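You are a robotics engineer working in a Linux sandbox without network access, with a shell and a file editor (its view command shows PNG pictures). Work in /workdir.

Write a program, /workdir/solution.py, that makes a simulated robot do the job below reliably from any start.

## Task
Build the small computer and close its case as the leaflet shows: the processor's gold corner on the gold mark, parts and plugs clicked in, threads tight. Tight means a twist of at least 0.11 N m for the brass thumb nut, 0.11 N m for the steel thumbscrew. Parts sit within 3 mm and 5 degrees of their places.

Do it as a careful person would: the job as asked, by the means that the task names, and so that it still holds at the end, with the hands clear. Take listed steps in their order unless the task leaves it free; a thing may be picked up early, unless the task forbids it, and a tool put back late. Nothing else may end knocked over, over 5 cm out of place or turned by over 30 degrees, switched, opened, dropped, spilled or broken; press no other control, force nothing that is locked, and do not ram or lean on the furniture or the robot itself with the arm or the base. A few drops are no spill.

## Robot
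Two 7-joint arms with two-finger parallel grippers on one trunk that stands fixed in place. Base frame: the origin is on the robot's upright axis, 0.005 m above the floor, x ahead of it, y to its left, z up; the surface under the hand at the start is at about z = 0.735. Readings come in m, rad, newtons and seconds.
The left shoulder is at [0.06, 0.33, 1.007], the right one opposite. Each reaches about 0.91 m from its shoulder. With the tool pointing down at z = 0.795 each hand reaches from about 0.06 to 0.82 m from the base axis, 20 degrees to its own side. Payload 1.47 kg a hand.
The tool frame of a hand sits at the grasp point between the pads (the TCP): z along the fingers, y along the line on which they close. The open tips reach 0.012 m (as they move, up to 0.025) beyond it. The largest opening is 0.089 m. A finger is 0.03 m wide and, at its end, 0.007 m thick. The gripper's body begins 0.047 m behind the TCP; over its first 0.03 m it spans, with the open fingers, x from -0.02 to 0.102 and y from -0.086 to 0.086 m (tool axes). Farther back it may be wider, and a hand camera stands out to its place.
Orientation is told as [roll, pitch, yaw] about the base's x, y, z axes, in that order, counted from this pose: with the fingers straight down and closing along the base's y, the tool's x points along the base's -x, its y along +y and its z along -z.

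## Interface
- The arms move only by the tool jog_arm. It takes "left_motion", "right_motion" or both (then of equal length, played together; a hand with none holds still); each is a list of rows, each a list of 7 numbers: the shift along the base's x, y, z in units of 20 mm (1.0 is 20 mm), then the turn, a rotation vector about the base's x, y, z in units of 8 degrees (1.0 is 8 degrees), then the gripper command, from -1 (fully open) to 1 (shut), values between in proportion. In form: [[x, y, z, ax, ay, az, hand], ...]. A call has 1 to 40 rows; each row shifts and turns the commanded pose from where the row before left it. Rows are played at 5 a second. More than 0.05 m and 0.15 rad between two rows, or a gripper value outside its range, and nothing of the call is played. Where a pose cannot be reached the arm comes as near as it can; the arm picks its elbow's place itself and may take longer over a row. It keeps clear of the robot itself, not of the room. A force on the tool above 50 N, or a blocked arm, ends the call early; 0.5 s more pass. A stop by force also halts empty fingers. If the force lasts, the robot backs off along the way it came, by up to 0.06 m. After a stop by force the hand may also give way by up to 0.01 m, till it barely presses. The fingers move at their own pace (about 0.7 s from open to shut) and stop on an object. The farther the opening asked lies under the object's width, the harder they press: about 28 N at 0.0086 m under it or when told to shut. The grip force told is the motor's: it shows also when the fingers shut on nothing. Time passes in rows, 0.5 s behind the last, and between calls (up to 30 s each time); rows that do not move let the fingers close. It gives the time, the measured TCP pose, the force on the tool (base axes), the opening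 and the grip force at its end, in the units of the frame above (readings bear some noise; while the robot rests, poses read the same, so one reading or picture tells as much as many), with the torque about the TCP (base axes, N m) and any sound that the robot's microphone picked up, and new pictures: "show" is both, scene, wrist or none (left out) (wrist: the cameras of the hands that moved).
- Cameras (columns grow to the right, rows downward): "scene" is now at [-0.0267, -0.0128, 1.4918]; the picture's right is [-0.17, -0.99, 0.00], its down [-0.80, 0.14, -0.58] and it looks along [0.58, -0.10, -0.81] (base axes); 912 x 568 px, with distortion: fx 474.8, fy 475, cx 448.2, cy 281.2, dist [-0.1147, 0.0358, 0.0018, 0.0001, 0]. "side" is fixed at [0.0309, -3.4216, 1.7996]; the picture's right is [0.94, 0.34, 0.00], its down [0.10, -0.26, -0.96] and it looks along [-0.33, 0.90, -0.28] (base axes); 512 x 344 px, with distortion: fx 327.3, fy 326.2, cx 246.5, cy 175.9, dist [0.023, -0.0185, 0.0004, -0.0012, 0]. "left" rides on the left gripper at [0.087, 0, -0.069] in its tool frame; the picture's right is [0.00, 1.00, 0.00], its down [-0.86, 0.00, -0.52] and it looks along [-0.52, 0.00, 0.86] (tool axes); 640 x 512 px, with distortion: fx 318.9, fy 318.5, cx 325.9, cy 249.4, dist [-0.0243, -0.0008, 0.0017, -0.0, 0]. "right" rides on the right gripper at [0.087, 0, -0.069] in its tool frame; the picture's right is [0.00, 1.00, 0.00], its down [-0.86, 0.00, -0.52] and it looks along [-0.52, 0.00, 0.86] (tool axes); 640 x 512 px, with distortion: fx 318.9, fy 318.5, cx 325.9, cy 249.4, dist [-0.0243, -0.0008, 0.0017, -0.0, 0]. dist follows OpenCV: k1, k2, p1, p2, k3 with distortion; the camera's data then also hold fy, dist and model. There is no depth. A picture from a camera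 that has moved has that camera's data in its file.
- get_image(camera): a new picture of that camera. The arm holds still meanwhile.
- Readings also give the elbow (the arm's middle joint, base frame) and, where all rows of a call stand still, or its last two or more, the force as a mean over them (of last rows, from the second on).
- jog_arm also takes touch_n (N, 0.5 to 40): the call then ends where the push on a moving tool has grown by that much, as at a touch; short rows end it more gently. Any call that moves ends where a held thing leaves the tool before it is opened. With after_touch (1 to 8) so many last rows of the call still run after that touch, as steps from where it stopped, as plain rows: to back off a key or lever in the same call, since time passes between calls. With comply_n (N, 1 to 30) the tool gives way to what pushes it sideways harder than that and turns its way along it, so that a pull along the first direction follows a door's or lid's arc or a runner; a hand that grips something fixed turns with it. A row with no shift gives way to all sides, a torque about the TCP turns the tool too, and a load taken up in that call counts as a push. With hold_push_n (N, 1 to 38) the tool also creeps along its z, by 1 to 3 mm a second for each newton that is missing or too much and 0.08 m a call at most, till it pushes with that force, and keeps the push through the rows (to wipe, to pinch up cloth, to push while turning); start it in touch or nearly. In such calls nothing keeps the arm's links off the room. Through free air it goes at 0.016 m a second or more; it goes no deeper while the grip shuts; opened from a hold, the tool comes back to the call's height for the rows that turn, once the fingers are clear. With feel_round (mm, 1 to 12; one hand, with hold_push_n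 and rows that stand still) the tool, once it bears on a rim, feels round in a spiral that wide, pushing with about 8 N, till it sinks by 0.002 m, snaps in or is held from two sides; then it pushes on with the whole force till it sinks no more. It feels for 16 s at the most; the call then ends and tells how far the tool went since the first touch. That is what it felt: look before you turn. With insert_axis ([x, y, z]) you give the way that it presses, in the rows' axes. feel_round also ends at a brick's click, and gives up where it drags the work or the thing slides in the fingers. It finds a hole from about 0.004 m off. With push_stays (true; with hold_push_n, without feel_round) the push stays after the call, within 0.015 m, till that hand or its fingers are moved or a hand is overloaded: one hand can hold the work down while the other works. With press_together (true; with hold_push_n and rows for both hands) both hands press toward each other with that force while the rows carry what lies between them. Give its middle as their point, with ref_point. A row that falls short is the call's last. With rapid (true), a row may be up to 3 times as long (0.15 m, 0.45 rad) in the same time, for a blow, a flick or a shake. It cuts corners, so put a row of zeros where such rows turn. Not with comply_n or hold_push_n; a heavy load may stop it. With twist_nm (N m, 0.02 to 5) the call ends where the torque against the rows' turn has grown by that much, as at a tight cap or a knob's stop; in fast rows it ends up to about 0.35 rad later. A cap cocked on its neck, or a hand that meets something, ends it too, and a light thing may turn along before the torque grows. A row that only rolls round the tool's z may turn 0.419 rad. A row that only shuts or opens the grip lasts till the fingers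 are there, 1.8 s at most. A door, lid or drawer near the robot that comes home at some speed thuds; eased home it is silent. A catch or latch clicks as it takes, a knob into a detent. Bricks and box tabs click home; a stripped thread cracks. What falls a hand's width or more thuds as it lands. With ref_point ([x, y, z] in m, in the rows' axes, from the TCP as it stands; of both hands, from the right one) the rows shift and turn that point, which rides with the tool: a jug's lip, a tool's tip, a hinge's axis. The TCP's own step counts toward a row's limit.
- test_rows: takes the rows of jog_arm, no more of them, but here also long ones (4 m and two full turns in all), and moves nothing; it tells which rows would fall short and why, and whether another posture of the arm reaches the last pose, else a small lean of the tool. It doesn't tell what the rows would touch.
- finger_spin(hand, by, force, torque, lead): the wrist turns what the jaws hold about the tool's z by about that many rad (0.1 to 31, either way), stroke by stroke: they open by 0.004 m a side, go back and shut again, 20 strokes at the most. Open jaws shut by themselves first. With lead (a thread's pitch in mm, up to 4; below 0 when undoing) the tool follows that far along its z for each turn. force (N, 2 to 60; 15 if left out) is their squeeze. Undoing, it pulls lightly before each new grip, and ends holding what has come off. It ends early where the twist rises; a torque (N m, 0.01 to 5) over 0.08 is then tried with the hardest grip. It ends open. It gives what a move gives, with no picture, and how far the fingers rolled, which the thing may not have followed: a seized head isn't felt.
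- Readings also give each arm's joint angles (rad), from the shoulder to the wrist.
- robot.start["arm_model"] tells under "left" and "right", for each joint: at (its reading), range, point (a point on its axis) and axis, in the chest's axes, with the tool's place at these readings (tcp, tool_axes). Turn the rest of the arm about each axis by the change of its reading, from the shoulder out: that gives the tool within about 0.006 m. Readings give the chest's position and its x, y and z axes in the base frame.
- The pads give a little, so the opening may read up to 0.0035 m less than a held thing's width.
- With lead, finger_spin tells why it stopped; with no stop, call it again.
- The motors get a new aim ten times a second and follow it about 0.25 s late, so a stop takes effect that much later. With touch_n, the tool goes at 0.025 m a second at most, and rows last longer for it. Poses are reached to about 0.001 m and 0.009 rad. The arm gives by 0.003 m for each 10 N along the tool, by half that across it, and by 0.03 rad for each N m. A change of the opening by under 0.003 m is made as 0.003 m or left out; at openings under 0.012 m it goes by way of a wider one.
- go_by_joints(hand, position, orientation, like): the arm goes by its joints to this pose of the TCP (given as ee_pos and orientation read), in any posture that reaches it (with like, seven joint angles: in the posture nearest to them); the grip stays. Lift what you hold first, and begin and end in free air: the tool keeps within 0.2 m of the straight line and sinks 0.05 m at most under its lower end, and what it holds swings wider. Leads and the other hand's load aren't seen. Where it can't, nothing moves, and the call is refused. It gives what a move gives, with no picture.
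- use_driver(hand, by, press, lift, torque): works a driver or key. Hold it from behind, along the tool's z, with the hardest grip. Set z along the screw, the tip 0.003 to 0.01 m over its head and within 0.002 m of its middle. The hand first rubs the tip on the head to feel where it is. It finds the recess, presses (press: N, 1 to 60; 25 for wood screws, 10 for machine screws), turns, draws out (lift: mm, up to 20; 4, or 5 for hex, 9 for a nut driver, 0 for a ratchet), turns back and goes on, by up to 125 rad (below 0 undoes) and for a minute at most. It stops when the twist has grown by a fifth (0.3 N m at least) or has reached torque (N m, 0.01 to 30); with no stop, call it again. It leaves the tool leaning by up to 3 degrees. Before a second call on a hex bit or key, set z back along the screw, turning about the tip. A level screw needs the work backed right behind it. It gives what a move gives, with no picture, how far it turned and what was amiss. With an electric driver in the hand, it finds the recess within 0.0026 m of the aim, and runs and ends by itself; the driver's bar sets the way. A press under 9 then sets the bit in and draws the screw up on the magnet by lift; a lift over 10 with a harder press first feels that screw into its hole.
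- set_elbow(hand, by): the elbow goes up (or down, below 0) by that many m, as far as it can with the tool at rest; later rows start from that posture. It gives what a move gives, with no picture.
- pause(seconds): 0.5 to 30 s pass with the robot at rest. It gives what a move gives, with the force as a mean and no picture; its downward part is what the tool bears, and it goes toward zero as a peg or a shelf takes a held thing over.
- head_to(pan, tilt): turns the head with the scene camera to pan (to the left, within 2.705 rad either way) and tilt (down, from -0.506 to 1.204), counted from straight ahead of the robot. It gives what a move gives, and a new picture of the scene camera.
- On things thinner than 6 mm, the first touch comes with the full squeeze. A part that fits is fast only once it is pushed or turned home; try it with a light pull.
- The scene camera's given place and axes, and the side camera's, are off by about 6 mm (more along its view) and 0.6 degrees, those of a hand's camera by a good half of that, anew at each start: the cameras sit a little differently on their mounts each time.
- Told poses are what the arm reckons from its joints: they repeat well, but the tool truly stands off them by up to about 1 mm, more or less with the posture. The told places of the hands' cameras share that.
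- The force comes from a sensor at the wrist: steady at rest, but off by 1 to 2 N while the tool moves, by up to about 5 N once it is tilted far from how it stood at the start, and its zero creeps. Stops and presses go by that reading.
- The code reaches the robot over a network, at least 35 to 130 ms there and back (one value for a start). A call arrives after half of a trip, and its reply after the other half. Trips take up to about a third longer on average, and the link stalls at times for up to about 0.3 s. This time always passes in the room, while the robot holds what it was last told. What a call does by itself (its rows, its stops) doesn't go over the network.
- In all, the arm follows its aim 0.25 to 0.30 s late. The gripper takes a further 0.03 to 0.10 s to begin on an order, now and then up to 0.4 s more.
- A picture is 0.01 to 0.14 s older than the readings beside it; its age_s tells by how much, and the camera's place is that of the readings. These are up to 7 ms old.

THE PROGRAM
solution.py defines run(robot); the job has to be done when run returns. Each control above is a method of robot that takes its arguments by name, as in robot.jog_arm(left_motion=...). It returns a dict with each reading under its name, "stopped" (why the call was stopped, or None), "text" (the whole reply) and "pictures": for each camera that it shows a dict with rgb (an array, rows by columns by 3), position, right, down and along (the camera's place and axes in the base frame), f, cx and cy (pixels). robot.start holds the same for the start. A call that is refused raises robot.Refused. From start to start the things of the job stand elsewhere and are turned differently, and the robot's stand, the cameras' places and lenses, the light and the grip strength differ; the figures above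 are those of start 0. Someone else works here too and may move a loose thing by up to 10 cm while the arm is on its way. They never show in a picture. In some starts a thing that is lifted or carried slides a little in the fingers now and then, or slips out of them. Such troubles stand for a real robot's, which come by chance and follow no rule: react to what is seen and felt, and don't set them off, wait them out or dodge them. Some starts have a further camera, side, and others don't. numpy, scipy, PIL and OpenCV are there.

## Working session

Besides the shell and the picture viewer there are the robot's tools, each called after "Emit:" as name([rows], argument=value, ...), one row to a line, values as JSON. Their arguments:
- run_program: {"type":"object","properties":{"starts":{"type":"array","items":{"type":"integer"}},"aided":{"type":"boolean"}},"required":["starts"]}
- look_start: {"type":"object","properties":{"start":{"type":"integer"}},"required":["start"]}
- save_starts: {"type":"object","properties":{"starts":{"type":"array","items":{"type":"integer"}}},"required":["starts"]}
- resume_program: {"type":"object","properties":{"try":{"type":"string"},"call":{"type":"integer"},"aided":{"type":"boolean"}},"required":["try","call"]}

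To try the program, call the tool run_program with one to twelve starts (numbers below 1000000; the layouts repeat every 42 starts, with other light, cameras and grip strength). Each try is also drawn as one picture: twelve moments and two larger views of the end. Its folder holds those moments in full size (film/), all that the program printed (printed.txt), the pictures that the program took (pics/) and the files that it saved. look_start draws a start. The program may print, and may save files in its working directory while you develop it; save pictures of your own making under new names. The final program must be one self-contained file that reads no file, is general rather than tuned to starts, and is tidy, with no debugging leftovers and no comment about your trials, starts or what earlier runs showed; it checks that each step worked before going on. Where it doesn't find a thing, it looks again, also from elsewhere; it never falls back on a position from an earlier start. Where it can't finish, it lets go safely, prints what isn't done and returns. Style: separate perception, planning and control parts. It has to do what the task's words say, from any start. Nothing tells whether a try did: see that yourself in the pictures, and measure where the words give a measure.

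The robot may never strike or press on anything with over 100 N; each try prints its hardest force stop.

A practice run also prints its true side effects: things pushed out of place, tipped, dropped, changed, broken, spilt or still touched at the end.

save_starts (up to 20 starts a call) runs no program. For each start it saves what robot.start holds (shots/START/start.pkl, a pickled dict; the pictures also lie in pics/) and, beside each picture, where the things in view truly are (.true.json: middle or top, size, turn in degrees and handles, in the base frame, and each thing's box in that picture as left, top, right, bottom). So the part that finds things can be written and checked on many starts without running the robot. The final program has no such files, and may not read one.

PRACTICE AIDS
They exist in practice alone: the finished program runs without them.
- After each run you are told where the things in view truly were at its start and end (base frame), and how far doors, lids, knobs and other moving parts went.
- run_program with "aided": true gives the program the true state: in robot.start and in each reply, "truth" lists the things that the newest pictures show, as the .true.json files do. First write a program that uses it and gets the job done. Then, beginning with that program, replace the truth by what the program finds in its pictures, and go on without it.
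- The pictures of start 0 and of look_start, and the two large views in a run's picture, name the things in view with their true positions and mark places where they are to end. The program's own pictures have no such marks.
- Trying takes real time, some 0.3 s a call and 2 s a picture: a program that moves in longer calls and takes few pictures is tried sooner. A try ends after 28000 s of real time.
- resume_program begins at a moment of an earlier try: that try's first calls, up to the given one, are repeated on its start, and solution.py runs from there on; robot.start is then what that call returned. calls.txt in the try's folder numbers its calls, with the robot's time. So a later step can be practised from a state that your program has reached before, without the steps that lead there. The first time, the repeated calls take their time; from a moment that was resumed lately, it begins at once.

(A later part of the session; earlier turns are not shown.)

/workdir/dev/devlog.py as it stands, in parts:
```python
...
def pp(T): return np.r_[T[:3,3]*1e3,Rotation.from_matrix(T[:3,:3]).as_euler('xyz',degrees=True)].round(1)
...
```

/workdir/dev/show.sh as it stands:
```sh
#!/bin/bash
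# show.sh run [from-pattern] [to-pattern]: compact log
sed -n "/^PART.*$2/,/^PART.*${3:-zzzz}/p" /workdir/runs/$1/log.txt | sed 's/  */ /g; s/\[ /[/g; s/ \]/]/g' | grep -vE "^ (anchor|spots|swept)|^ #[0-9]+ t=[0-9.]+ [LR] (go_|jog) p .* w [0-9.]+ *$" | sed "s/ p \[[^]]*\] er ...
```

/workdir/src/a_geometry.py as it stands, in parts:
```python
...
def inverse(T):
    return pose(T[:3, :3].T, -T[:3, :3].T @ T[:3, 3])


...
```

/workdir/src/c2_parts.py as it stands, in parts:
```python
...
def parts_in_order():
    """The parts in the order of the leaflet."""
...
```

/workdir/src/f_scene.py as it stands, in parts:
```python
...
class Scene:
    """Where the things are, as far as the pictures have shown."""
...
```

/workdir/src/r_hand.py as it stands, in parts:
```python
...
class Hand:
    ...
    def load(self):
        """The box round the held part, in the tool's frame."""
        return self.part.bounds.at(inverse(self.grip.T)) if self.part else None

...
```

View /tmp/m.png

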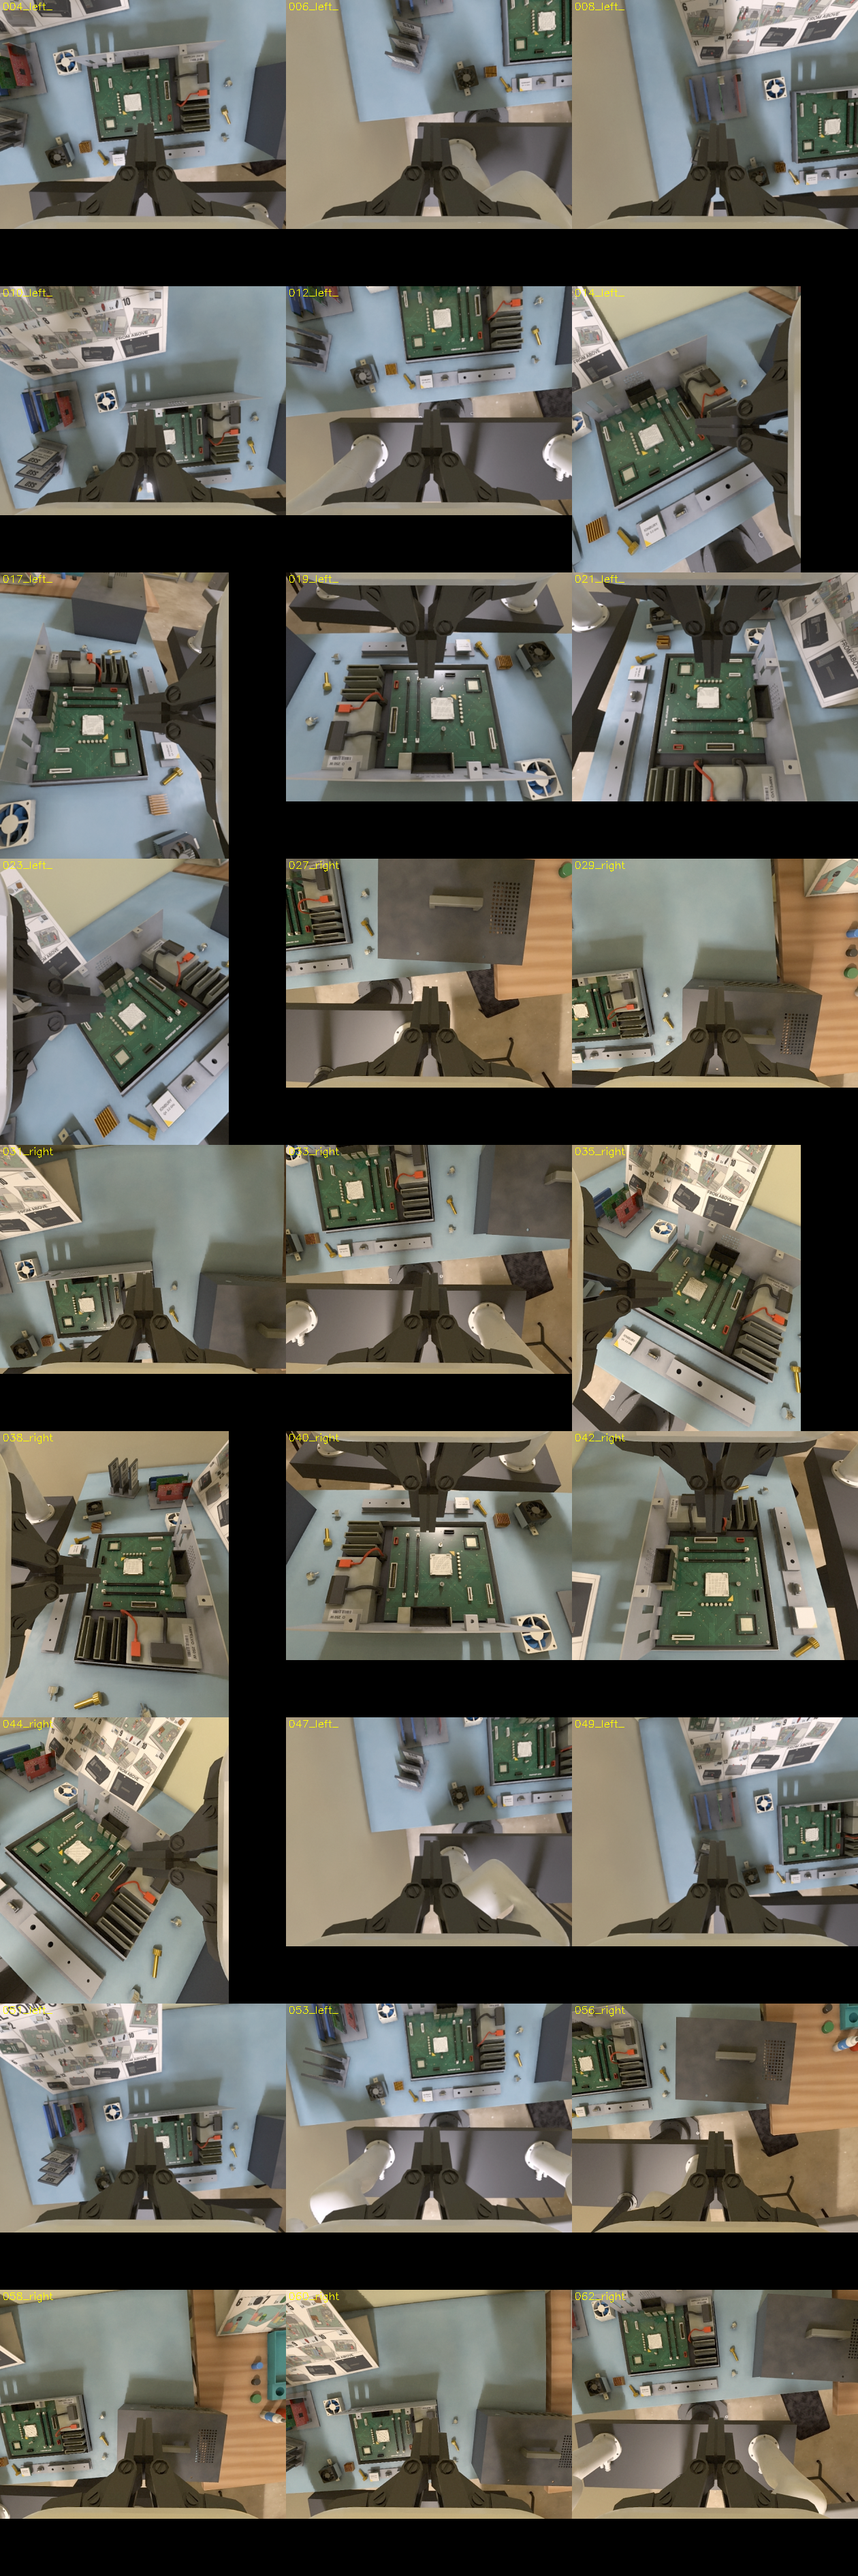

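```bash
cd /workdir && W=150 dev/show.sh 012_start0 "sound card" "hood" | head -90
```

```text
PART sound card cpu 64
 pick left 1 cost 0.07 open 19.8 [701.6 269.2 811.8 -179.7 -0.1 -22.6]
 follow card holder near 0.54 far 0.54 c 0.48 n 410 moved [-0.01 -0.49 -0.11 0.05 -0.01 -0.19]
 follow sound card near 0.69 far 0.69 c 0.51 n 140 moved [-0.15 0.11 -0.08 -0.01 -0. 0.03]
 #287 L jog {'touch_n': 6} F [-0.4 0.6 0.1] w 20.0 
 seat cost 0.10 open 19.8 [635.5 33. 823.3 180. -0. -13.7]
 follow sound card near 0.67 far 0.67 c 0.43 n 266 moved [0.8 0.68 -0.82 0.76 0.28 0.1]
 over seat [0.63 -0.15 16.22 0.81 -0.16 -0.19]
 #298 L jog {'touch_n': 3} F [-0.4 0.6 0.7] w 1.6 TOUCH 
 down? [0.12 -0.1 1.43 -0.1 -0.22 -0.19]
 clicked False 28.5 N, sank 0.6
 follow sound card near 0.76 far 0.77 c 0.47 n 297 moved [0.22 -1.02 1.2 2.68 0.99 -0.14]
 RESULT sound card [-0.58 0.62 1.54 2.37 1.6 -0.14] False
PART network card cpu 66
 pick left 1 cost 0.07 open 19.8 [719.2 311.2 812. -179.6 -0.1 -22.8]
 follow card holder near 0.45 far 0.51 c 0.45 n 282 moved [-4.04 0.51 0.15 0.04 -0. 0.19]
 follow network card near 0.43 far 0.44 c 0.36 n 124 moved [1.41 -0.62 -0.01 -0.01 0.01 -0.23]
 #324 L jog {'touch_n': 6} F [-0.1 0.5 0.1] w 20.0 
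 seat cost 0.10 open 19.8 [644.7 71.8 823.2 180. 0.2 -13.7]
 follow network card near 0.54 far 0.55 c 0.18 n 294 moved [2.11 0.46 -2.89 0.81 0.02 0.07]
 over seat [1.29 -1.74 16.87 0.62 -0.1 0.17]
 #337 L jog {'touch_n': 3} F [-0.2 0.3 0.3] w 1.6 TOUCH 
 down? [0.21 -0.42 7.56 0.11 -0.1 0.12]
 #338 L jog {'hold_push_n': 7} F [-2.9 0.7 6.8] w 1.6 
 down? [0.09 -0.85 2.15 0.11 0.01 0.06]
 #349 L jog F [-1.7 0.6 28.9] w 1.6 {'heard': 'snap'}
 clicked True 29.1 N, sank 1.6
 follow network card near 0.69 far 0.69 c 0.24 n 270 moved [-0.38 -0.04 0.09 0.59 -0.23 0.02]
 RESULT network card [-0.31 0.29 0.17 0.63 -0.09 0.02] True
PART case fan cpu 68
 pick right 3 cost 3.89 open 78.2 [553.5 175.6 765.6 -180. 0. -103.5]
 follow case fan near 0.93 far 0.93 c 0.39 n 707 moved [-0.57 -0.23 -0.16 -0.06 -0.03 -0.]
 #366 R jog {'touch_n': 6} F [-0.5 -0.3 -0.2] w 78.0 
 follow case fan near 0.81 far 0.81 c 0.32 n 938 moved [0.15 0.1 -0.38 0.1 -0.02 0.2]
 hand over 0 cost 3.88 + 0.62 [535.3 133.7 850.8 -133.9 37. -92.8] [561.6 179.8 857.7 133.9 37.1 22.9]
 follow case fan near 0.75 far 0.75 c 0.53 n 379 moved [1.64 2.23 1.49 -0.07 0.21 0.11]
 #377 L jog {'touch_n': 6} F [-0.2 0.9 0.5] w 78.4 
 seat cost 1.17 open 68.4 [638.5 -53.1 848.2 -180. 5. 166.3]
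REFUSED left go_by_joints [0.21 0.59 0.06 1.07 0.45 1.66 -1.2] {'hand': array('left', dtype='<U4'), 'position': array([0.64, -0.05, 0.95]), 'orientati
 follow case fan near 0.54 far 0.54 c 0.54 n 932 moved [-0.2 0.62 0.41 -0.2 0.17 -0.]
 over seat [-0.2 -0.37 33.78 0.28 0.08 0.38]
 #391 L jog {'touch_n': 3} F [1.3 0.3 -1.3] w 60.1 TOUCH 
 down? [1.02 -0.27 23.85 -0.11 -0.03 -0.12]
 #392 L jog {'hold_push_n': 7} F [-0.2 0.6 5.8] w 60.1 
 down? [0.68 -0.1 2.5 0.11 -0.21 -0.04]
 clicked False 28.0 N, sank 1.3
 follow case fan near 0.65 far 0.65 c 0.56 n 479 moved [0.98 -0.71 2.25 0.03 -0.09 -0.08]
 RESULT case fan [1.16 -0.43 2.25 0.05 -0.08 -0.08] False
PART data plug cpu 73
 pick right 2 cost 6.43 open 19.7 [517.3 -215.6 806.4 -180. 0. 76.3]
 follow data plug near 0.13 far 0.38 c 0.21 n 191 moved [6.54 9.36 0.02 -0. -0.01 0.98]
FAILED data plug the fingers have no room to take it
PART power plug cpu 73
 pick right 2 cost 6.12 open 41.9 [599.9 -220.8 806.4 -180. -0. 166.3]
 follow power plug near 0.00 far 0.00 c 0.00 n 0 moved [0. 0. 0. 0. 0. 0.]
search power plug (0.43 s0.38 c0.82 n87 [356. -218.]) (0.38 s0.38 c0.71 n131 [390. -158.]) (0.20 s0.31 c0.34 n142 [357. -38.])
FAILED power plug the fingers have no room to take it
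PART rear disk cpu 74
 pick left 0 cost 0.07 open 25.2 [476.3 398.1 842. 180. -0. -108.]
 follow disk holder near 0.57 far 0.57 c 0.55 n 848 moved [-1.42 0.42 -0.36 -0.08 -0. -0.02]
 follow rear disk near 0.69 far 0.70 c 0.93 n 100 moved [0.04 -0.05 0.01 -0. -0.01 -0.03]
 #433 L jog {'touch_n': 6} F [0.6 0.8 0.3] w 25.2 
 seat cost 0.08 open 25.2 [488.3 -171. 842.4 -180. 0.1 76.3]
 follow rear disk near 0.58 far 0.61 c 0.85 n 136 moved [-0.54 0.85 0.47 0.1 -0.81 -0.18]
 over seat [-1.84 -1.7 49.72 -0.87 -0.04 0.07]
 #447 L jog {'touch_n': 3} F [1. -0.8 0.4] w 7.2 TOUCH 
 down? [-0.56 -0.77 40.75 -0.3 -0.44 0.18]
 #448 L jog {'hold_push_n': 7} F [2.4 -1.2 0.6] w 6.8 
 down? [-0.29 -0.77 16. -0.07 -0.33 0.18]
 #449 L jog {'hold_push_n': 7, 'feel_round': 3} F [-2. 3.1 7.1] w 8.5 {'the left tool went since the first touch': [0.0012, -0.0012, -0.0006]}
 down? [-0.75 1.05 8.12 1.29 1.02 -2.59]
 #450 L jog {'hold_push_n': 7, 'feel_round': 3} F [-1.5 2.7 7.] w 10.8 {'the left tool went since the first touch': [-0.0001, 0.0009, -0.0015]}
 down? [-1.17 0.76 6.51 0.71 1.01 -7.18]
FAILED rear disk it did not go into its seat
PART middle disk cpu 75
 pick left 1 cost 0.05 open 25.2 [512.9 386.3 841.6 180. 0.1 71.9]
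 follow disk holder near 0.50 far 0.50 c 0.60 n 638 moved [-3.58 -1.01 -1.51 0.02 -0.11 0.17]
 follow middle disk near 0.69 far 0.69 c 0.89 n 93 moved [0.71 1.4 -0.1 0. 0.01 -0.21]
 #459 L jog {'touch_n': 6} F [0.5 0.2 0.3] w 25.2 
 seat cost 0.06 open 25.2 [459.7 -161.9 839. 180. -0. -103.7]
search case (0.10 s0.17 c0.28 n1460 [475. -39.])
 follow middle disk near 0.00 far 0.00 c 0.80 n 0 moved [-0.27 0.16 3.15 -0. 0. 0.]
FAILED middle disk it is not in the fingers
PART front disk cpu 78
 pick left 1 cost 0.06 open 25.2 [547.2 373. 840.2 179.9 0. 72.1]
 follow disk holder near 0.11 far 0.12 c 0.58 n 683 moved [1.73 -3.16 -0.03 0. -0.04 -1.79]
search front disk (0.23 s0.31 c0.45 n115 [427. 168.]) (0.13 s0.12 c0.78 n165 [536. 520.])
search front disk
FAILED front disk it was not found
PART hood cpu 80
```

```bash
cd /workdir && cat src/c1_shapes.py; cat > /tmp/q.py <<'E'
exec(open('/workdir/dev/lab.py').read())
S=Scene(parts_in_order())
for r in sorted(glob.glob('runs/00[68]_*')):
    F=pickle.load(open(r+'/found.pkl','rb')); C=F[0]
    print(r[-7:],*[(t.name[:4],pp(inverse(C)@T)[[0,1,5]].round().astype(int).tolist()) for t,T in zip(S.things,F) if t.name in('tray','card holder','disk holder','hood')])
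E
python3 /tmp/q.py
```

```text
def spot(x, y, z, diameter, colour=BLACK):
    """A hole or print on a level face."""
    return rod(x, y, (z, z + 0.05), diameter, colour, hard=False)


def case_shape():
    """The open case with its board: x toward the rear wall, y to the left, z up from the bench."""
    frame = (box(235, (-171.4, 172.4), (0, 5), DARK, sharp=False) + box((115, 116.5), (-169, 170), (5, 122), GREY)
             + box((-113, -111), (-168.3, 169.5), (5, 28), GREY) + box((-111, 115), (167.5, 169.5), (5, 28), GREY)
             + box((-111, 115), (-168.3, -166.3), (5, 28), GREY) + box((-10, 115), (-162.8, -82.2), (5, 45.3), STEEL)
             + well(span(98.3, 26), span(28, 61), (46, 74), 1.8, BLACK))
    for x, y in SCREW_PLACES:
        frame += box((96, 115), span(y, 16), (111, 122), GREY) + spot(x, y, 122, 4.6)
    for x, y in BAY_PLACES:
        frame += well(span(x, 8.6), span(y, 71.6), (5, 48), 1.7, ZINC)
    for x in (53.3, -21.2):
        frame += box(span(x, 12), (-81.5, -68.5), (5, 25.4), BLACK, sharp=False)
    for y in (146.5, 106.5):
        frame += box((106, 115), span(y, 15), (16, 24), GREY)
    board = box((-102, 110), (-61, 164.8), (14.4, 16), BOARD_GREEN) + box(span(-3, 48), span(54, 48), (16, 21.7), WHITE)
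    for k, side in itertools.product(range(4), (-1, 1)):
        board += moved(shift_mm(-3, 54) @ turn(Z * k * np.pi / 2), box((20.6, 23.8), span(side * 16.5, 7), (21.7, 24.9), WHITE))
    for x, y in STUD_PLACES:
        board += rod(x, y, (16, 28), 9, STEEL) + rod(x, y, (28, 40.6), 4, STEEL)
    for x in np.linspace(-28, 26, 7):
        board += rod(x, 94, (16, 23.4), 6.1, STEEL)
    for y in (2, -22):
        board += box(span(-3, 138.4), span(y, 6.5), (16, 22), BLACK)
        board += box(span(-70, 8), span(y, 6.4), (22, 33.3), WHITE) + box(span(64, 8), span(y, 6.4), (22, 33.3), WHITE)
    for y, top in (((50, 68), 42.5), ((28, 44), 33.4), ((6, 22), 44.3), ((-32, -2), 29.3)):
        board += box((86, 115), y, (16, top), STEEL)
    board += (well(span(-60, 32.8), span(130, 32.8), (16, 20.3), 1.9, BLACK) + box(span(-60, 22), span(130, 22), (16, 17), STEEL)
              + well(span(-85, 3.8), span(77, 20.8), (16, 23.7), 1.6, BLACK)
              + well(span(22, 50.8), span(-49, 9.8), (16, 23.4), 1.7, WHITE) + well(span(-60, 14.6), span(-49, 5.4), (16, 23), 1.5, RED)
              + well(span(60, 36.4), span(151, 3), (16, 24.3), 2.2, WHITE) + well(span(60, 22.4), span(111, 3), (16, 24.3), 2.2, WHITE))
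    return Shape.of(frame, board)


def tray_shape():
    """The tray, from the middle of the processor's stand; its block has holes for nuts and screws."""
    return Shape.of(box(44, (-277, 33), (0, 4), GREY), box(30, (-272, -97), (4, TRAY_TOP), GREY), box(29, 29, (4, 16), GREY),
                    well(span(0, 4), span(-57, 21), (4, 13.5), 2.8, GREY),
                    *(spot(0, y, TRAY_TOP, 9) for y in NUT_HOLES), *(spot(0, y, TRAY_TOP, 4.2) for y in SCREW_HOLES))


def card_rack_shape():
    solids = box(152, (-92, 86), (0, 4), GREY)
    for y in (63, 25):
        solids += box(100, span(y, 8), (4, 9), GREY, sharp=False)
    for y in (-14, -60):
        solids += box((-54, 48), span(y, 8), (4, 13), GREY, sharp=False) + box((-54, -45), span(y, 8), (4, 25), GREY, sharp=False)
    return Shape.of(solids)


def card_shape(colour, port_colour, tab):
    return Shape.of(box((-51.5, 50.6), 1.6, (8.5, 64.3), colour), box(span(-2, tab), 1.6, (0, 8.5), BRASS, sharp=False),
                    box((50.6, 51.6), (-16, 2), (8, 76), STEEL), box((32.6, 50.6), (-13.8, -0.8), (16, 56), port_colour),
                    box(span(-13.5, 16.2), (-2.3, -0.8), span(38, 16), BLACK))


def fan_shape():
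    """The case fan, upright, with the struts of its hub toward +x."""
    face = spot(0, 0, 12.5, 56.6, (40, 65, 100)) + rod(0, 0, (12.5, 12.6), 25.2, WHITE, hard=False)
    for x, y in itertools.product((-25, 25), repeat=2):
        face += spot(x, y, 12.5, 4.1, DARK)
    struts = box(57, 3.4, (12.5, 12.6), WHITE, hard=False) + box(3.4, 57, (12.5, 12.6), WHITE, hard=False)
    return Shape.of(box(25, 60, (0, 60), WHITE), moved(shift_mm(z=30) @ turn(Y * np.pi / 2), face + struts),
                    moved(shift_mm(z=30) @ turn(Y * -np.pi / 2), face))


def hood_shape():
    vents = [spot(x, y, 118.3, 5.3) for x in np.linspace(-64, 44, 13) for y in np.linspace(88, 142, 7)]
    handle = (70, 68, 62)
    return Shape.of(box(236, 346, (0, 118.3), DARK), box(span(-10, 17.4), 109, (140, 151.5), handle),
                    *(box(span(-10, 17.4), span(y, 11), (118.3, 140), handle) for y in (-49, 49)), *vents)


STUD_PLACES, SCREW_PLACES = ((41, 54), (-47, 54)), ((104, 80), (104, -79))
BAY_PLACES = ((-32.2, -123), (-62.2, -123), (-92.2, -123))
TRAY_TOP, NUT_HOLES, SCREW_HOLES = 17, (-117, -162), (-207, -252)

CASE, TRAY, CARD_RACK, HOOD, FAN = case_shape(), tray_shape(), card_rack_shape(), hood_shape(), fan_shape()
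CASE_BULK = Shape.of(box(235, 345, (0, 50), GREY), box((83, 117), 340, (0, 122), GREY), box((-40, 83), (-165, -50), (0, 85), GREY))
BENCH = Shape.of(box((0, 710), (-1247, 0), (-30, 0), BENCH_BLUE))
WALLS = Shape.of(box(4000, (22, 500), (-700, 1500), WHITE), box((720, 1200), 4000, (-700, 1500), WHITE))
TRUNK = Shape.of(box((-100, 200), 940, (700, 745), DARK), box((-160, 0), 150, (700, 1560), DARK))
LEAFLET = Shape.of(moved(turn(Y * 30 * DEG), box((0, 2), 420, (0, 297), WHITE)))
FLOOR = Shape.of(box(9000, 9000, (-20, 0), (150, 140, 115), sharp=False))
DISK_RACK = Shape.of(box(116, 90, (0, 4), GREY), *(well(span(x, 8), span(0, 71.2), (4, 29.4), 2.7, GREY) for x in (-40, 0, 40)))
PROCESSOR = Shape.of(box(40, 40, (0, 1.9), CARD_GREEN), box(37, 37, (1.9, 4.8), (185, 182, 185)))
COOLER = Shape.of(box(58, 57, (3, 25.5), ZINC), box(58, 58, (25.5, 39.8), BLACK), box(36, 36, (0, 3), ORANGE, sharp=False),
                  box(106, 16, (1.5, 3.2), STEEL), spot(44, 0, 3.2, 5), spot(-44, 0, 3.2, 5), spot(0, 0, 39.8, 22, DARK))
HEAT_SINK = Shape.of(box(32, 32, (0, 4), ORANGE), *(box(32, span(y, 1.4), (4, 19.7), ORANGE) for y in np.linspace(-15.3, 15.3, 8)))
NUT = Shape.of(rod(0, 0, (0, 38.6), 8, BRASS), rod(0, 0, (38.6, 48.8), 18, BRASS))
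SCREW = Shape.of(rod(0, 0, (0, 8.3), 3.5, NICKEL), rod(0, 0, (8.3, 12), 10.5, NICKEL), rod(0, 0, (12, 22), 18, NICKEL))
CELL = Shape.of(moved(shift_mm(z=10) @ turn(Y * np.pi / 2), rod(0, 0, 3.2, 20, STEEL)))
MEMORY = Shape.of(box(133, 1.4, (0, 31.5), BOARD_GREEN), box(124, 6.8, (8, 34), BLUE))
SOUND_CARD, NETWORK_CARD = card_shape((140, 35, 35), BLACK, 21), card_shape(CARD_GREEN, STEEL, 35)
DISK = Shape.of(box(7, 70, (0, 100), DARK), box(7.1, 60, (27, 95.5), (175, 172, 165), hard=False))
POWER_PLUG = Shape.of(box(50, 9.2, (0, 7.2), BLACK), box(52, 10.6, (7.2, 29.3), DARK), rod(0, 0, (29.3, 37), 6.8, DARK))
DATA_PLUG = Shape.of(box(14, 4.9, (0, 7.2), BLACK), box(15.7, 7.6, (7.2, 29.3), RED), rod(0, 0, (29.3, 34.5), 6, RED))
_start0 ('tray', [-165, 101, 0]) ('card', [81, 417, -9]) ('disk', [-141, 425, -4]) ('hood', [65, -369, -78])
_start2 ('tray', [-178, 59, 3]) ('card', [82, 347, 4]) ('disk', [-87, 466, -14]) ('hood', [38, -389, -175])
_start5 ('tray', [-168, 148, 1]) ('card', [24, 426, 5]) ('disk', [-161, 418, -3]) ('hood', [161, -378, -66])
_start9 ('tray', [-177, 119, 0]) ('card', [77, 430, 5]) ('disk', [-151, 440, -15]) ('hood', [54, -376, 120])
_start1 ('tray', [-176, 119, 0]) ('card', [82, 319, -10]) ('disk', [-149, 451, -22]) ('hood', [-90, -396, 2])
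start10 ('tray', [-176, 120, 0]) ('card', [99, 411, 19]) ('disk', [-144, 421, -9]) ('hood', [16, -380, -102])
start11 ('tray', [-168, 145, 3]) ('card', [64, 423, 8]) ('disk', [-122, 466, 6]) ('hood', [67, -416, -24])
_start3 ('tray', [-176, 119, 0]) ('card', [126, 409, 3]) ('disk', [-42, 454, -21]) ('hood', [-80, -478, 171])
_start4 ('tray', [-179, 135, 2]) ('card', [125, 300, 2]) ('disk', [-48, 393, 30]) ('hood', [-44, -450, 157])
_start6 ('tray', [-174, 131, 4]) ('card', [82, 404, 2]) ('disk', [-108, 429, 20]) ('hood', [46, -396, -108])
_start7 ('tray', [-168, 140, 2]) ('card', [94, 385, 1]) ('disk', [-71, 438, -32]) ('hood', [-88, -403, -2])
_start8 ('tray', [-180, 106, 0]) ('card', [69, 405, 4]) ('disk', [-138, 453, 24]) ('hood', [61, -376, -81])
```

```bash
cd /workdir && sed -n '/^PART sound/,/^PART case/p' runs/012_start0/log.txt | grep -E "#(29[89]|30[0-9]|31[0-2]|33[7-9]|34[0-9]|35[01]) " | sed 's/  */ /g' | cut -c1-130; for r in 011_start0 011_start1; do sed -n '/^PART left mem/,/^PART sound/p' runs/$r/log.txt | grep -E "touch_n': [0-5]|hold_push|down|RESULT|over seat|press" | sed 's/  */ /g' | cut -c1-200; done
```

```text
 #298 t=651.7 L jog {'touch_n': 3} p [634.8 34.1 823.9] err [-0.1 0.1 4.4] F [-0.4 0.6 0.7] w 1.6 stopped in row 11 (left hand): T
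 #299 t=653.0 L jog p [634.8 34. 823.8] err [ 0.4 -0.3 1.5] F [-0.7 0.6 2.5] w 1.6 
 #300 t=654.2 L jog p [634.5 34. 823.7] err [ 0.6 -0.5 3.4] F [-0.7 0.7 4.7] w 1.6 
 #301 t=655.5 L jog p [634.6 34.1 823.7] err [ 1.2 -0.7 5.3] F [-1.4 0.6 7.4] w 1.6 
 #302 t=656.7 L jog p [634.4 34.1 823.7] err [ 1.6 -0.9 7.2] F [-1.5 0.8 9.3] w 1.6 
 #303 t=658.0 L jog p [634.4 34. 823.6] err [ 2.2 -1.2 9.1] F [-2.5 1.2 12.1] w 1.6 
 #304 t=659.2 L jog p [634.5 34.3 823.6] err [ 3. -1.2 11.2] F [-2.3 1.3 14. ] w 1.6 
 #305 t=660.5 L jog p [634.3 34.3 823.6] err [ 3.5 -1.5 13.2] F [-1.6 1.3 15.9] w 1.6 
 #306 t=661.7 L jog p [634.3 34.2 823.6] err [ 4.1 -1.9 15.2] F [-2.5 1.9 18.7] w 1.6 
 #307 t=663.2 L jog p [634.1 34.5 823.5] err [ 4.6 -2. 17.2] F [-2.3 1.2 20.7] w 1.6 
 #308 t=664.4 L jog p [634.1 34.6 823.4] err [ 5.3 -2.2 19.1] F [-3.3 1.8 23.6] w 1.6 
 #309 t=665.7 L jog p [633.7 34.5 823.4] err [ 5.7 -2.7 21.3] F [-3.6 2.2 25.9] w 1.6 
 #310 t=666.9 L jog p [633.5 34.6 823.3] err [ 6.3 -3. 23.3] F [-3.4 2.2 28.2] w 1.6 
 #311 t=668.4 L jog p [633.7 34.4 823.6] err [ 5.1 -2.5 16.2] F [-0.7 0.5 19. ] w 1.6 
 #312 t=669.8 L jog p [633.5 34.3 823.7] err [ 3.8 -1.9 11.1] F [ 0.2 0.3 13.3] w 1.6 
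 #337 t=705.8 L jog {'touch_n': 3} p [643. 72.7 827.8] err [-0. -0.6 10.6] F [-0.2 0.3 0.3] w 1.6 stopped in row 5 (left hand): TO
 #338 t=707.9 L jog {'hold_push_n': 7} p [642.9 72.3 822.4] err [-0.1 -0.4 -5.4] F [-2.9 0.7 6.8] w 1.6 
 #339 t=709.2 L jog p [642.9 72.3 822.4] err [ 0.3 -0. 0.2] F [-2.9 0.9 6.8] w 1.6 
 #340 t=710.4 L jog p [642.7 72.3 822.3] err [ 0.9 -0.2 2.1] F [-2.6 0.6 8.8] w 1.6 
 #341 t=711.6 L jog p [642.5 72.3 822.3] err [ 1.4 -0.4 4.2] F [-1.6 0.6 10.8] w 1.6 
 #342 t=712.9 L jog p [642.5 72.3 822.3] err [ 2. -0.6 6.1] F [-2.8 1.1 13.7] w 1.6 
 #343 t=714.2 L jog p [642.3 72.1 822.3] err [ 2.5 -1.1 8.2] F [-2.2 1.1 15.6] w 1.6 
 #344 t=715.4 L jog p [642.3 72.1 822.2] err [ 3.2 -1.4 10.1] F [-3.4 1.7 18.7] w 1.6 
 #345 t=716.7 L jog p [642.1 72. 822.2] err [ 3.8 -1.8 12.3] F [-3.3 1.8 20.7] w 1.6 
 #346 t=717.9 L jog p [641.9 72.3 822.1] err [ 4.5 -1.8 14.3] F [-3.5 1.2 22.6] w 1.6 
 #347 t=719.2 L jog p [641.7 72.8 822. ] err [ 5.1 -1.6 16.3] F [-3.6 1.7 26.2] w 1.6 
 #348 t=720.4 L jog p [641.7 72.9 822. ] err [ 5.9 -1.8 18.4] F [-4.2 1.7 27.6] w 1.6 
 #349 t=721.7 L jog p [641.8 72.1 820.8] err [ 6.9 -3. 19.4] F [-1.7 0.6 28.9] w 1.6 {'heard': 'snap'}
 #350 t=723.1 L jog p [641.8 72. 820.8] err [ 5.3 -2.2 11.6] F [ 0.8 -0.5 18.8] w 1.6 
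 #351 t=724.8 L jog p [641.8 72. 820.8] err [ 3.9 -1.6 6.4] F [ 2.4 -0.4 12.4] w 1.6 
 over seat [ 5.18 2.09 28.34 0.81 0.3 -0.29]
 over seat [-0.55 1.22 24.68 -0.05 0.13 0.2 ]
 #183 t=337.9 L jog {'touch_n': 3} p [ 509.8 -104.6 812.5] err [ 0.5 0.6 17.6] F [ 0.5 -0.2 1.3] w 6.9 stopped in row 7 (left hand): TOUCH {'stopped in row 7 (left hand)': "the force on the tool chang
 #184 t=340.6 L jog {'hold_push_n': 38} p [ 512.9 -105. 788.3] err [ 3.1 -0.4 -24.2] F [-8.7 10.7 30.2] w 6.9 {'heard': 'snap'}
 pressed [ 3.76 0.74 -9.58 -0.04 -0.39 -0.2 ]
 #185 t=342.2 L jog {'hold_push_n': 1} p [ 512.9 -104.9 788.3] err [0. 0.1 0. ] F [ 6. -2.6 0.8] w 6.9 
 RESULT left memory module [ 6.62 0.44 -1.19 0.09 0.26 0.2 ]
 over seat [ 0.11 1.12 24.78 1.03 0.02 0.12]
 #211 t=385.9 L jog {'touch_n': 3} p [ 509.4 -129.4 817.2] err [-0.5 -0.7 19.1] F [-1.7 -0.3 0.4] w 6.3 stopped in row 5 (left hand): TOUCH {'stopped in row 5 (left hand)': "the force on the tool chan
 #212 t=388.5 L jog {'hold_push_n': 38} p [ 512.9 -129.2 793.2] err [ 3.5 0.2 -24. ] F [-9.9 10.8 30.2] w 6.9 {'heard': 'snap'}
 pressed [ 3.36 -0.17 -7.93 -0.23 -0.44 0.11]
 #213 t=390.2 L jog {'hold_push_n': 1} p [ 512.8 -129. 793.1] err [-0.1 0.2 -0.1] F [ 4.2 -3.5 -0.7] w 6.9 
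 RESULT right memory module [-1.35 0.65 -1.73 -0.13 -0.21 -0.35]
```

```bash
cd /workdir && for r in 012_start1 012_start2; do W=130 dev/show.sh $r processor "rear disk" | grep -E "PART|down\?|click|RESULT|FAILED|fin |heard|stopped" | tr -d '\n' | sed 's/PART/\n/g'; echo; done
```

```text
 processor cpu 39 down? [0.4 -0.18 1.01 0.23 0.05 -0.02] RESULT processor [0.29 -0.16 0.15 0.03 -0.27 0.09] False
 cooler cpu 41 down? [0.2 -0.15 0.16 -0.1 -0.01 0.18] RESULT cooler [0.43 0.33 -0.04 0.13 0.09 0.26] False
 rear thumb nut cpu 44FAILED rear thumb nut the fingers have no room to take it
 front thumb nut cpu 47 down? [0.34 -0.47 4.96 -0.1 -0.06 0.03] #142 L fin {'by': 31, 'lead': 0.7, 'torque': 0.16} F [0.8 -0.3 0.3] w 26.4 {'fingers rolled': 19.548, 'strokes': 7} #143 L fin {'by': 31, 'lead': 0.7, 'torque': 0.16} F [0.7 -0.4 -0.1] w 27.6 the twist at the wrist rose to the torque asked for { RESULT front thumb nut [-2.67 -1.9 -2.28 -0.96 1.66 0.] True
 clock cell cpu 55 down? [-1.07 -0.42 5.26 0.07 0.23 0.09] down? [-1.22 -0.38 2.96 0.12 0.46 0.1] #171 L jog F [0.3 -1.2 5.4] w 3.3 {'heard': 'snap'} clicked True 5.5 N, sank 3.4 RESULT clock cell [-0.9 0.07 -0.7 -0. 0.36 1.07] True
 heat sink cpu 58 down? [0.1 0.6 4.37 -0.06 -0.09 0.02] down? [-0.28 1.23 4.06 -0.06 -0.31 -0.09] down? [-1.12 -0.18 2.06 1.72 -1.68 0.25] #213 R jog F [-1.9 -0.5 26.] w 32.4 {'heard': 'snap'} clicked True 25.3 N, sank 2.9 RESULT heat sink [-0.56 0.08 1.77 0.76 0.08 0.37] True
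 left memory module cpu 61FAILED left memory module the right arm was stopped on its way
 right memory module cpu 62 down? [-0. -0.07 15.74 0.03 -0.12 -0.18] down? [0.08 -0.14 15.45 0.03 0.05 -0.18] down? [0.29 0.48 7.43 -1.33 -2.13 -0.37] down? [0.33 0.58 7.25 -2.41 -2.66 -0.29]FAILED right memory module it did not go into its seat
 sound card cpu 63 down? [0.16 0.5 1.33 0.02 -0.04 0.17] clicked False 29.4 N, sank 0.4 RESULT sound card [-0.8 0.18 1.37 1.99 1.43 0.05] False
 network card cpu 67 down? [0.05 -0.17 1.18 0. 0.05 -0.01] #339 L jog F [-0.7 -0.3 28.3] w 1.5 {'heard': 'snap'} clicked True 28.5 N, sank 1.7 RESULT network card [0.1 -0.23 -0.14 -0.01 -0.49 -0.1] True
 case fan cpu 70 down? [1.3 -0.26 17.14 -0.06 -0.28 -0.09] down? [1.49 -0.2 1.14 -0.23 -0.5 -0.1] clicked False 26.6 N, sank 1.3 RESULT case fan [0.82 -0.09 1.74 -0.18 0.32 -0.14] False
 data plug cpu 77FAILED data plug Traceback (most recent call last):
 power plug cpu 77FAILED power plug Traceback (most recent call last):
 rear disk cpu 78

 processor cpu 40 down? [0.27 -0.06 1.5 -0.02 0.17 0.04] RESULT processor [0.31 -0.21 0.1 0.17 -0.02 0.15] False
 cooler cpu 42 down? [0.2 -0.02 -0.11 0.15 -0.25 -0.07] RESULT cooler [0.15 -0.58 -0.18 -0.6 -0.04 0.22] False
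 rear thumb nut cpu 45 down? [-0.3 -0.42 4.82 0.13 0.2 0.01] #134 R fin {'by': 31, 'lead': 0.7, 'torque': 0.16} F [0. 0.1 0.6] w 26.5 {'fingers rolled': 18.326, 'strokes': 7} #135 R fin {'by': 31, 'lead': 0.7, 'torque': 0.16} F [0. 0.2 0.2] w 26.5 the twist at the wrist rose to the torque asked for {'fi RESULT rear thumb nut [-1.01 0.05 -0.18 0.07 0.84 -0.] True
 front thumb nut cpu 53FAILED front thumb nut the fingers have no room to take it
 clock cell cpu 55 down? [-0.33 -0.47 6.95 -0.06 0.05 0.19] down? [-0.53 -0.36 6.94 -0.06 0.23 0.3] down? [1.11 0.4 -0.56 0.74 0.86 0.19] clicked True 0.0 N, sank 0.0 RESULT clock cell [1.24 -0.27 -0.17 0. 0.03 -0.16] True
 heat sink cpu 58 down? [-0.17 -0.6 1.82 -0.16 -0.07 -0.12] #201 R jog F [-0.2 -0.2 24.7] w 32.0 {'heard': 'snap'} clicked True 24.3 N, sank 2.2 RESULT heat sink [-1.11 -1.6 -1.12 -2.43 -0.34 -1.21] True
 left memory module cpu 61FAILED left memory module the other hand cannot take it over
 right memory module cpu 62FAILED right memory module the fingers have no room to take it
 sound card cpu 62 down? [-0.92 0.13 7.85 0.07 0.12 -0.17] down? [-0.47 -0.32 7.65 0.07 0.12 -0.17] down? [-1.51 -0.13 1.68 -0.68 -0.56 -0.18] clicked False 26.1 N, sank 0.6 RESULT sound card [-0.84 -0. 1.67 1.73 1.19 0.08] False
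 network card cpu 64 down? [-0.52 -0.29 6.37 0.01 0.19 0.07] down? [-0.46 -0.7 6.47 0.01 0.19 0.07] down? [-0.71 -0.37 1.2 -0.51 -0.89 0.07] clicked False 26.4 N, sank 0.7 RESULT network card [-1.18 -0.03 1.44 1.91 1.63 0.11] False
 case fan cpu 66 down? [1.2 -0.53 24.77 -0.21 -0.06 0.14] down? [1.29 -0.41 6.93 -0.21 -0.29 0.2] down? [1.09 0.32 1.79 -0.09 0.23 -0.76] clicked False 26.5 N, sank 1.5 RESULT case fan [1.01 0.1 2. -0.16 0.15 -0.51] False
 data plug cpu 70 down? [-0.13 -1.21 7.7 -0.26 0.16 -0.13] down? [-0.09 -1.25 7.2 -0.32 0.1 -0.13] down? [-0.33 -1.13 7.14 -1.46 -0.94 0.3] down? [-0.28 -1.01 7.01 -2.01 -2.16 1.31]FAILED data plug it did not go into its seat
 power plug cpu 71FAILED power plug the fingers have no room to take it
 rear disk cpu 71
```

```bash
cd /workdir && sed -n '/^PART left mem/,/^PART right/p' runs/012_start1/log.txt | sed 's/  */ /g' | cut -c1-250 | tail -14; sed -n '/^PART left mem/,/^PART sound/p' runs/012_start2/log.txt | sed 's/  */ /g' | cut -c1-200; sed -n '/^PART front thumb/,/^PART clock/p' runs/012_start0/log.txt | sed 's/  */ /g' | cut -c1-200 | tail -12; sed -n '/^PART front thumb/,/^PART clock/p' runs/012_start2/log.txt | sed 's/  */ /g' | cut -c1-200 | tail -12
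```

```text
 #232 t=547.1 R jog p [475.1 26.2 862.4] err [-0.7 -0.6 -0.9] F [-0.6 0. 0.8] w 50.1 
 #233 t=550.1 R go_ p [ 400.2 -429.7 1130. ] err [0.2 0.3 0. ] F [-0.1 0.3 0.8] w 50.1 
 #234 t=551.4 L go_ p [657.7 218.4 970.7] err [0.1 0.3 0.1] F [ 0.7 -0.4 0.1] w 6.3 
 #235 t=553.1 L go_ p [ 515.1 -105.2 926. ] err [ 0.7 0.2 -0.3] F [ 0.7 -0.7 -0.1] w 6.3 
 #236 t=554.6 L jog p [ 515. -104.6 826.2] err [ 0.6 0.8 -0.1] F [ 0.4 -0.2 -0.1] w 6.3 
 #237 t=555.8 R jog p [ 400.3 -429.7 1129.9] err [ 0.3 0.3 -0.1] F [-0.3 0.4 0.6] w 0.0 
 #238 t=558.6 R go_ p [ 528.1 -166.8 1262.7] err [-0.1 0.3 0.6] F [5.1 1.3 4.6] w 0.0 
 #239 t=560.8 R go_ p [ 402.7 -241.6 1101.2] err [-0.2 0.3 0.5] F [3.6 1.2 3.1] w 0.0 
REFUSED right go_by_joints [ 1.04 -0.7 -0.11 2.58 1.95 -0.87 -0.2 ] {'hand': array('right', dtype='<U5'), 'position': array([ 0.41, -0.26, 0.92]), 'orientation': array([ 0.28, 1. , -2.76]), 'like': array([ 1.59, -0.4 , -0.94, 3.15, 0.84, -1.07, -0.64
 #240 t=566.9 R jog p [ 421.1 -268.4 939.7] err [13.2 -7.2 19. ] F [3.5 1. 3.1] w 0.0 {'right hand out of reach, approached as far as the arm can': "row 22 (row 22: the arm would meet the robot's body; short by 0.007 m and 0.052 rad)"}
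FAILED left memory module the right arm was stopped on its way
 #242 t=568.1 L jog p [ 514.5 -105.3 826.5] err [0.1 0.1 0.2] F [ 0.6 -0.3 -0.3] w 15.9 
 #243 t=569.4 L jog p [ 514.7 -105.1 876.1] err [ 0.3 0.3 -0.2] F [ 0.6 -0.5 0.1] w 15.9 
PART right memory module cpu 62
PART left memory module cpu 61
 pick left 1 cost 0.74 open 25.0 [ 672.9 292.7 790.4 -180. 0. 10.3]
 #211 t=487.8 L jog p [ 399.5 340. 1129.5] err [-0.5 0. -0.5] F [ 0.2 -0.2 -0.4] w 24.8 
 #212 t=489.8 L go_ p [673.7 292.8 874.8] err [ 0.8 0.1 -0.6] F [ 0.2 -0.3 -0.3] w 24.8 
 #213 t=490.9 L jog p [672.5 292.4 845.6] err [-0.4 -0.3 0.2] F [ 0.1 0.2 -0.5] w 24.8 
 follow card holder near 0.42 far 0.42 c 0.48 n 724 moved [ 0.09 -1.49 1.02 0.29 0.1 -0.79]
 follow left memory module near 0.68 far 0.70 c 0.26 n 140 moved [ 1.39 2.7 0.1 -0. 0. -0.15]
 #215 t=492.1 L jog p [675.2 293.1 814.4] err [ 0.4 -0.6 0.7] F [ 0.6 -0.3 0.5] w 24.8 
 #216 t=494.1 L jog {'touch_n': 6} p [674.5 293.4 791.4] err [-0.3 -0.4 -0.3] F [ 0.1 -0.2 -0.2] w 24.8 
 #217 t=495.3 L jog p [674.5 293.5 791.4] err [-0.3 -0.3 -0.3] F [ 0.3 -0.1 0.1] w 6.5 
 #218 t=496.9 L jog p [675. 293.1 820.9] err [ 0.2 -0.7 -0.8] F [ 0.2 0. -0.6] w 6.5 
 follow left memory module near 0.42 far 0.47 c 0.22 n 185 moved [ 0.97 0.11 1.11 0.05 -2.63 0.1 ]
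FAILED left memory module the other hand cannot take it over
 #221 t=498.1 L jog p [675. 293.1 820.8] err [ 0.2 -0.7 -0.9] F [ 0.1 -0.1 -0.5] w 16.7 
 #222 t=499.3 L jog p [674.4 293.4 871.9] err [-0.4 -0.4 0.2] F [ 0.3 -0.1 0. ] w 16.7 
PART right memory module cpu 62
FAILED right memory module the fingers have no room to take it
PART sound card cpu 62
 #158 t=434.3 R jog p [549.1 107. 870.1] err [ 0.5 -0.5 0.1] F [-0.3 0.7 1.6] w 26.0 
 #159 t=436.4 R jog {'touch_n': 6} p [547.2 124.9 857.4] err [ 0.6 -0.2 0.4] F [-0.5 0.6 2. ] w 26.0 
 #160 t=437.7 R jog p [547.2 124.3 857.9] err [ 0.6 -0.8 0.9] F [-1.2 -0.5 3.1] w 6.8 
 #161 t=438.7 L jog p [553.7 168.2 873.8] err [ 0.2 -0.2 0.1] F [0.3 0.1 0.3] w 30.4 
 #162 t=440.3 L jog p [472.7 206.5 938.4] err [-0. -0.2 0.6] F [ 0.2 -0.2 0.2] w 30.4 
 follow front thumb nut near 0.56 far 0.51 c 0.21 n 88 moved [ 1.25 -0.6 0.89 0.12 1.75 -0.2 ]
 hand over 0 cost 3.48 + 0.56 [548.7 125.5 856.8 179.6 45.9 -90.5] [549.2 174.6 872.2 134.1 -0. -0. ]
 #164 t=443.5 R go_ p [551.8 50. 919.6] err [0. 0.6 0.4] F [-0.3 1.1 1.5] w 0.0 stopped (right hand): the held thing left the tool {'heard': 'thud'}
FAILED front thumb nut the right arm was stopped on its way
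 #166 t=444.6 R jog p [551.7 50.2 919.4] err [-0.1 0.2 -0.2] F [-0.4 0.9 1.7] w 10.0 
 #167 t=445.9 R jog p [552.4 50.1 969.5] err [ 0.6 0.1 -0.1] F [-0.2 0.8 1.7] w 10.0 
PART clock cell cpu 57
PART front thumb nut cpu 53
FAILED front thumb nut the fingers have no room to take it
PART clock cell cpu 55
```

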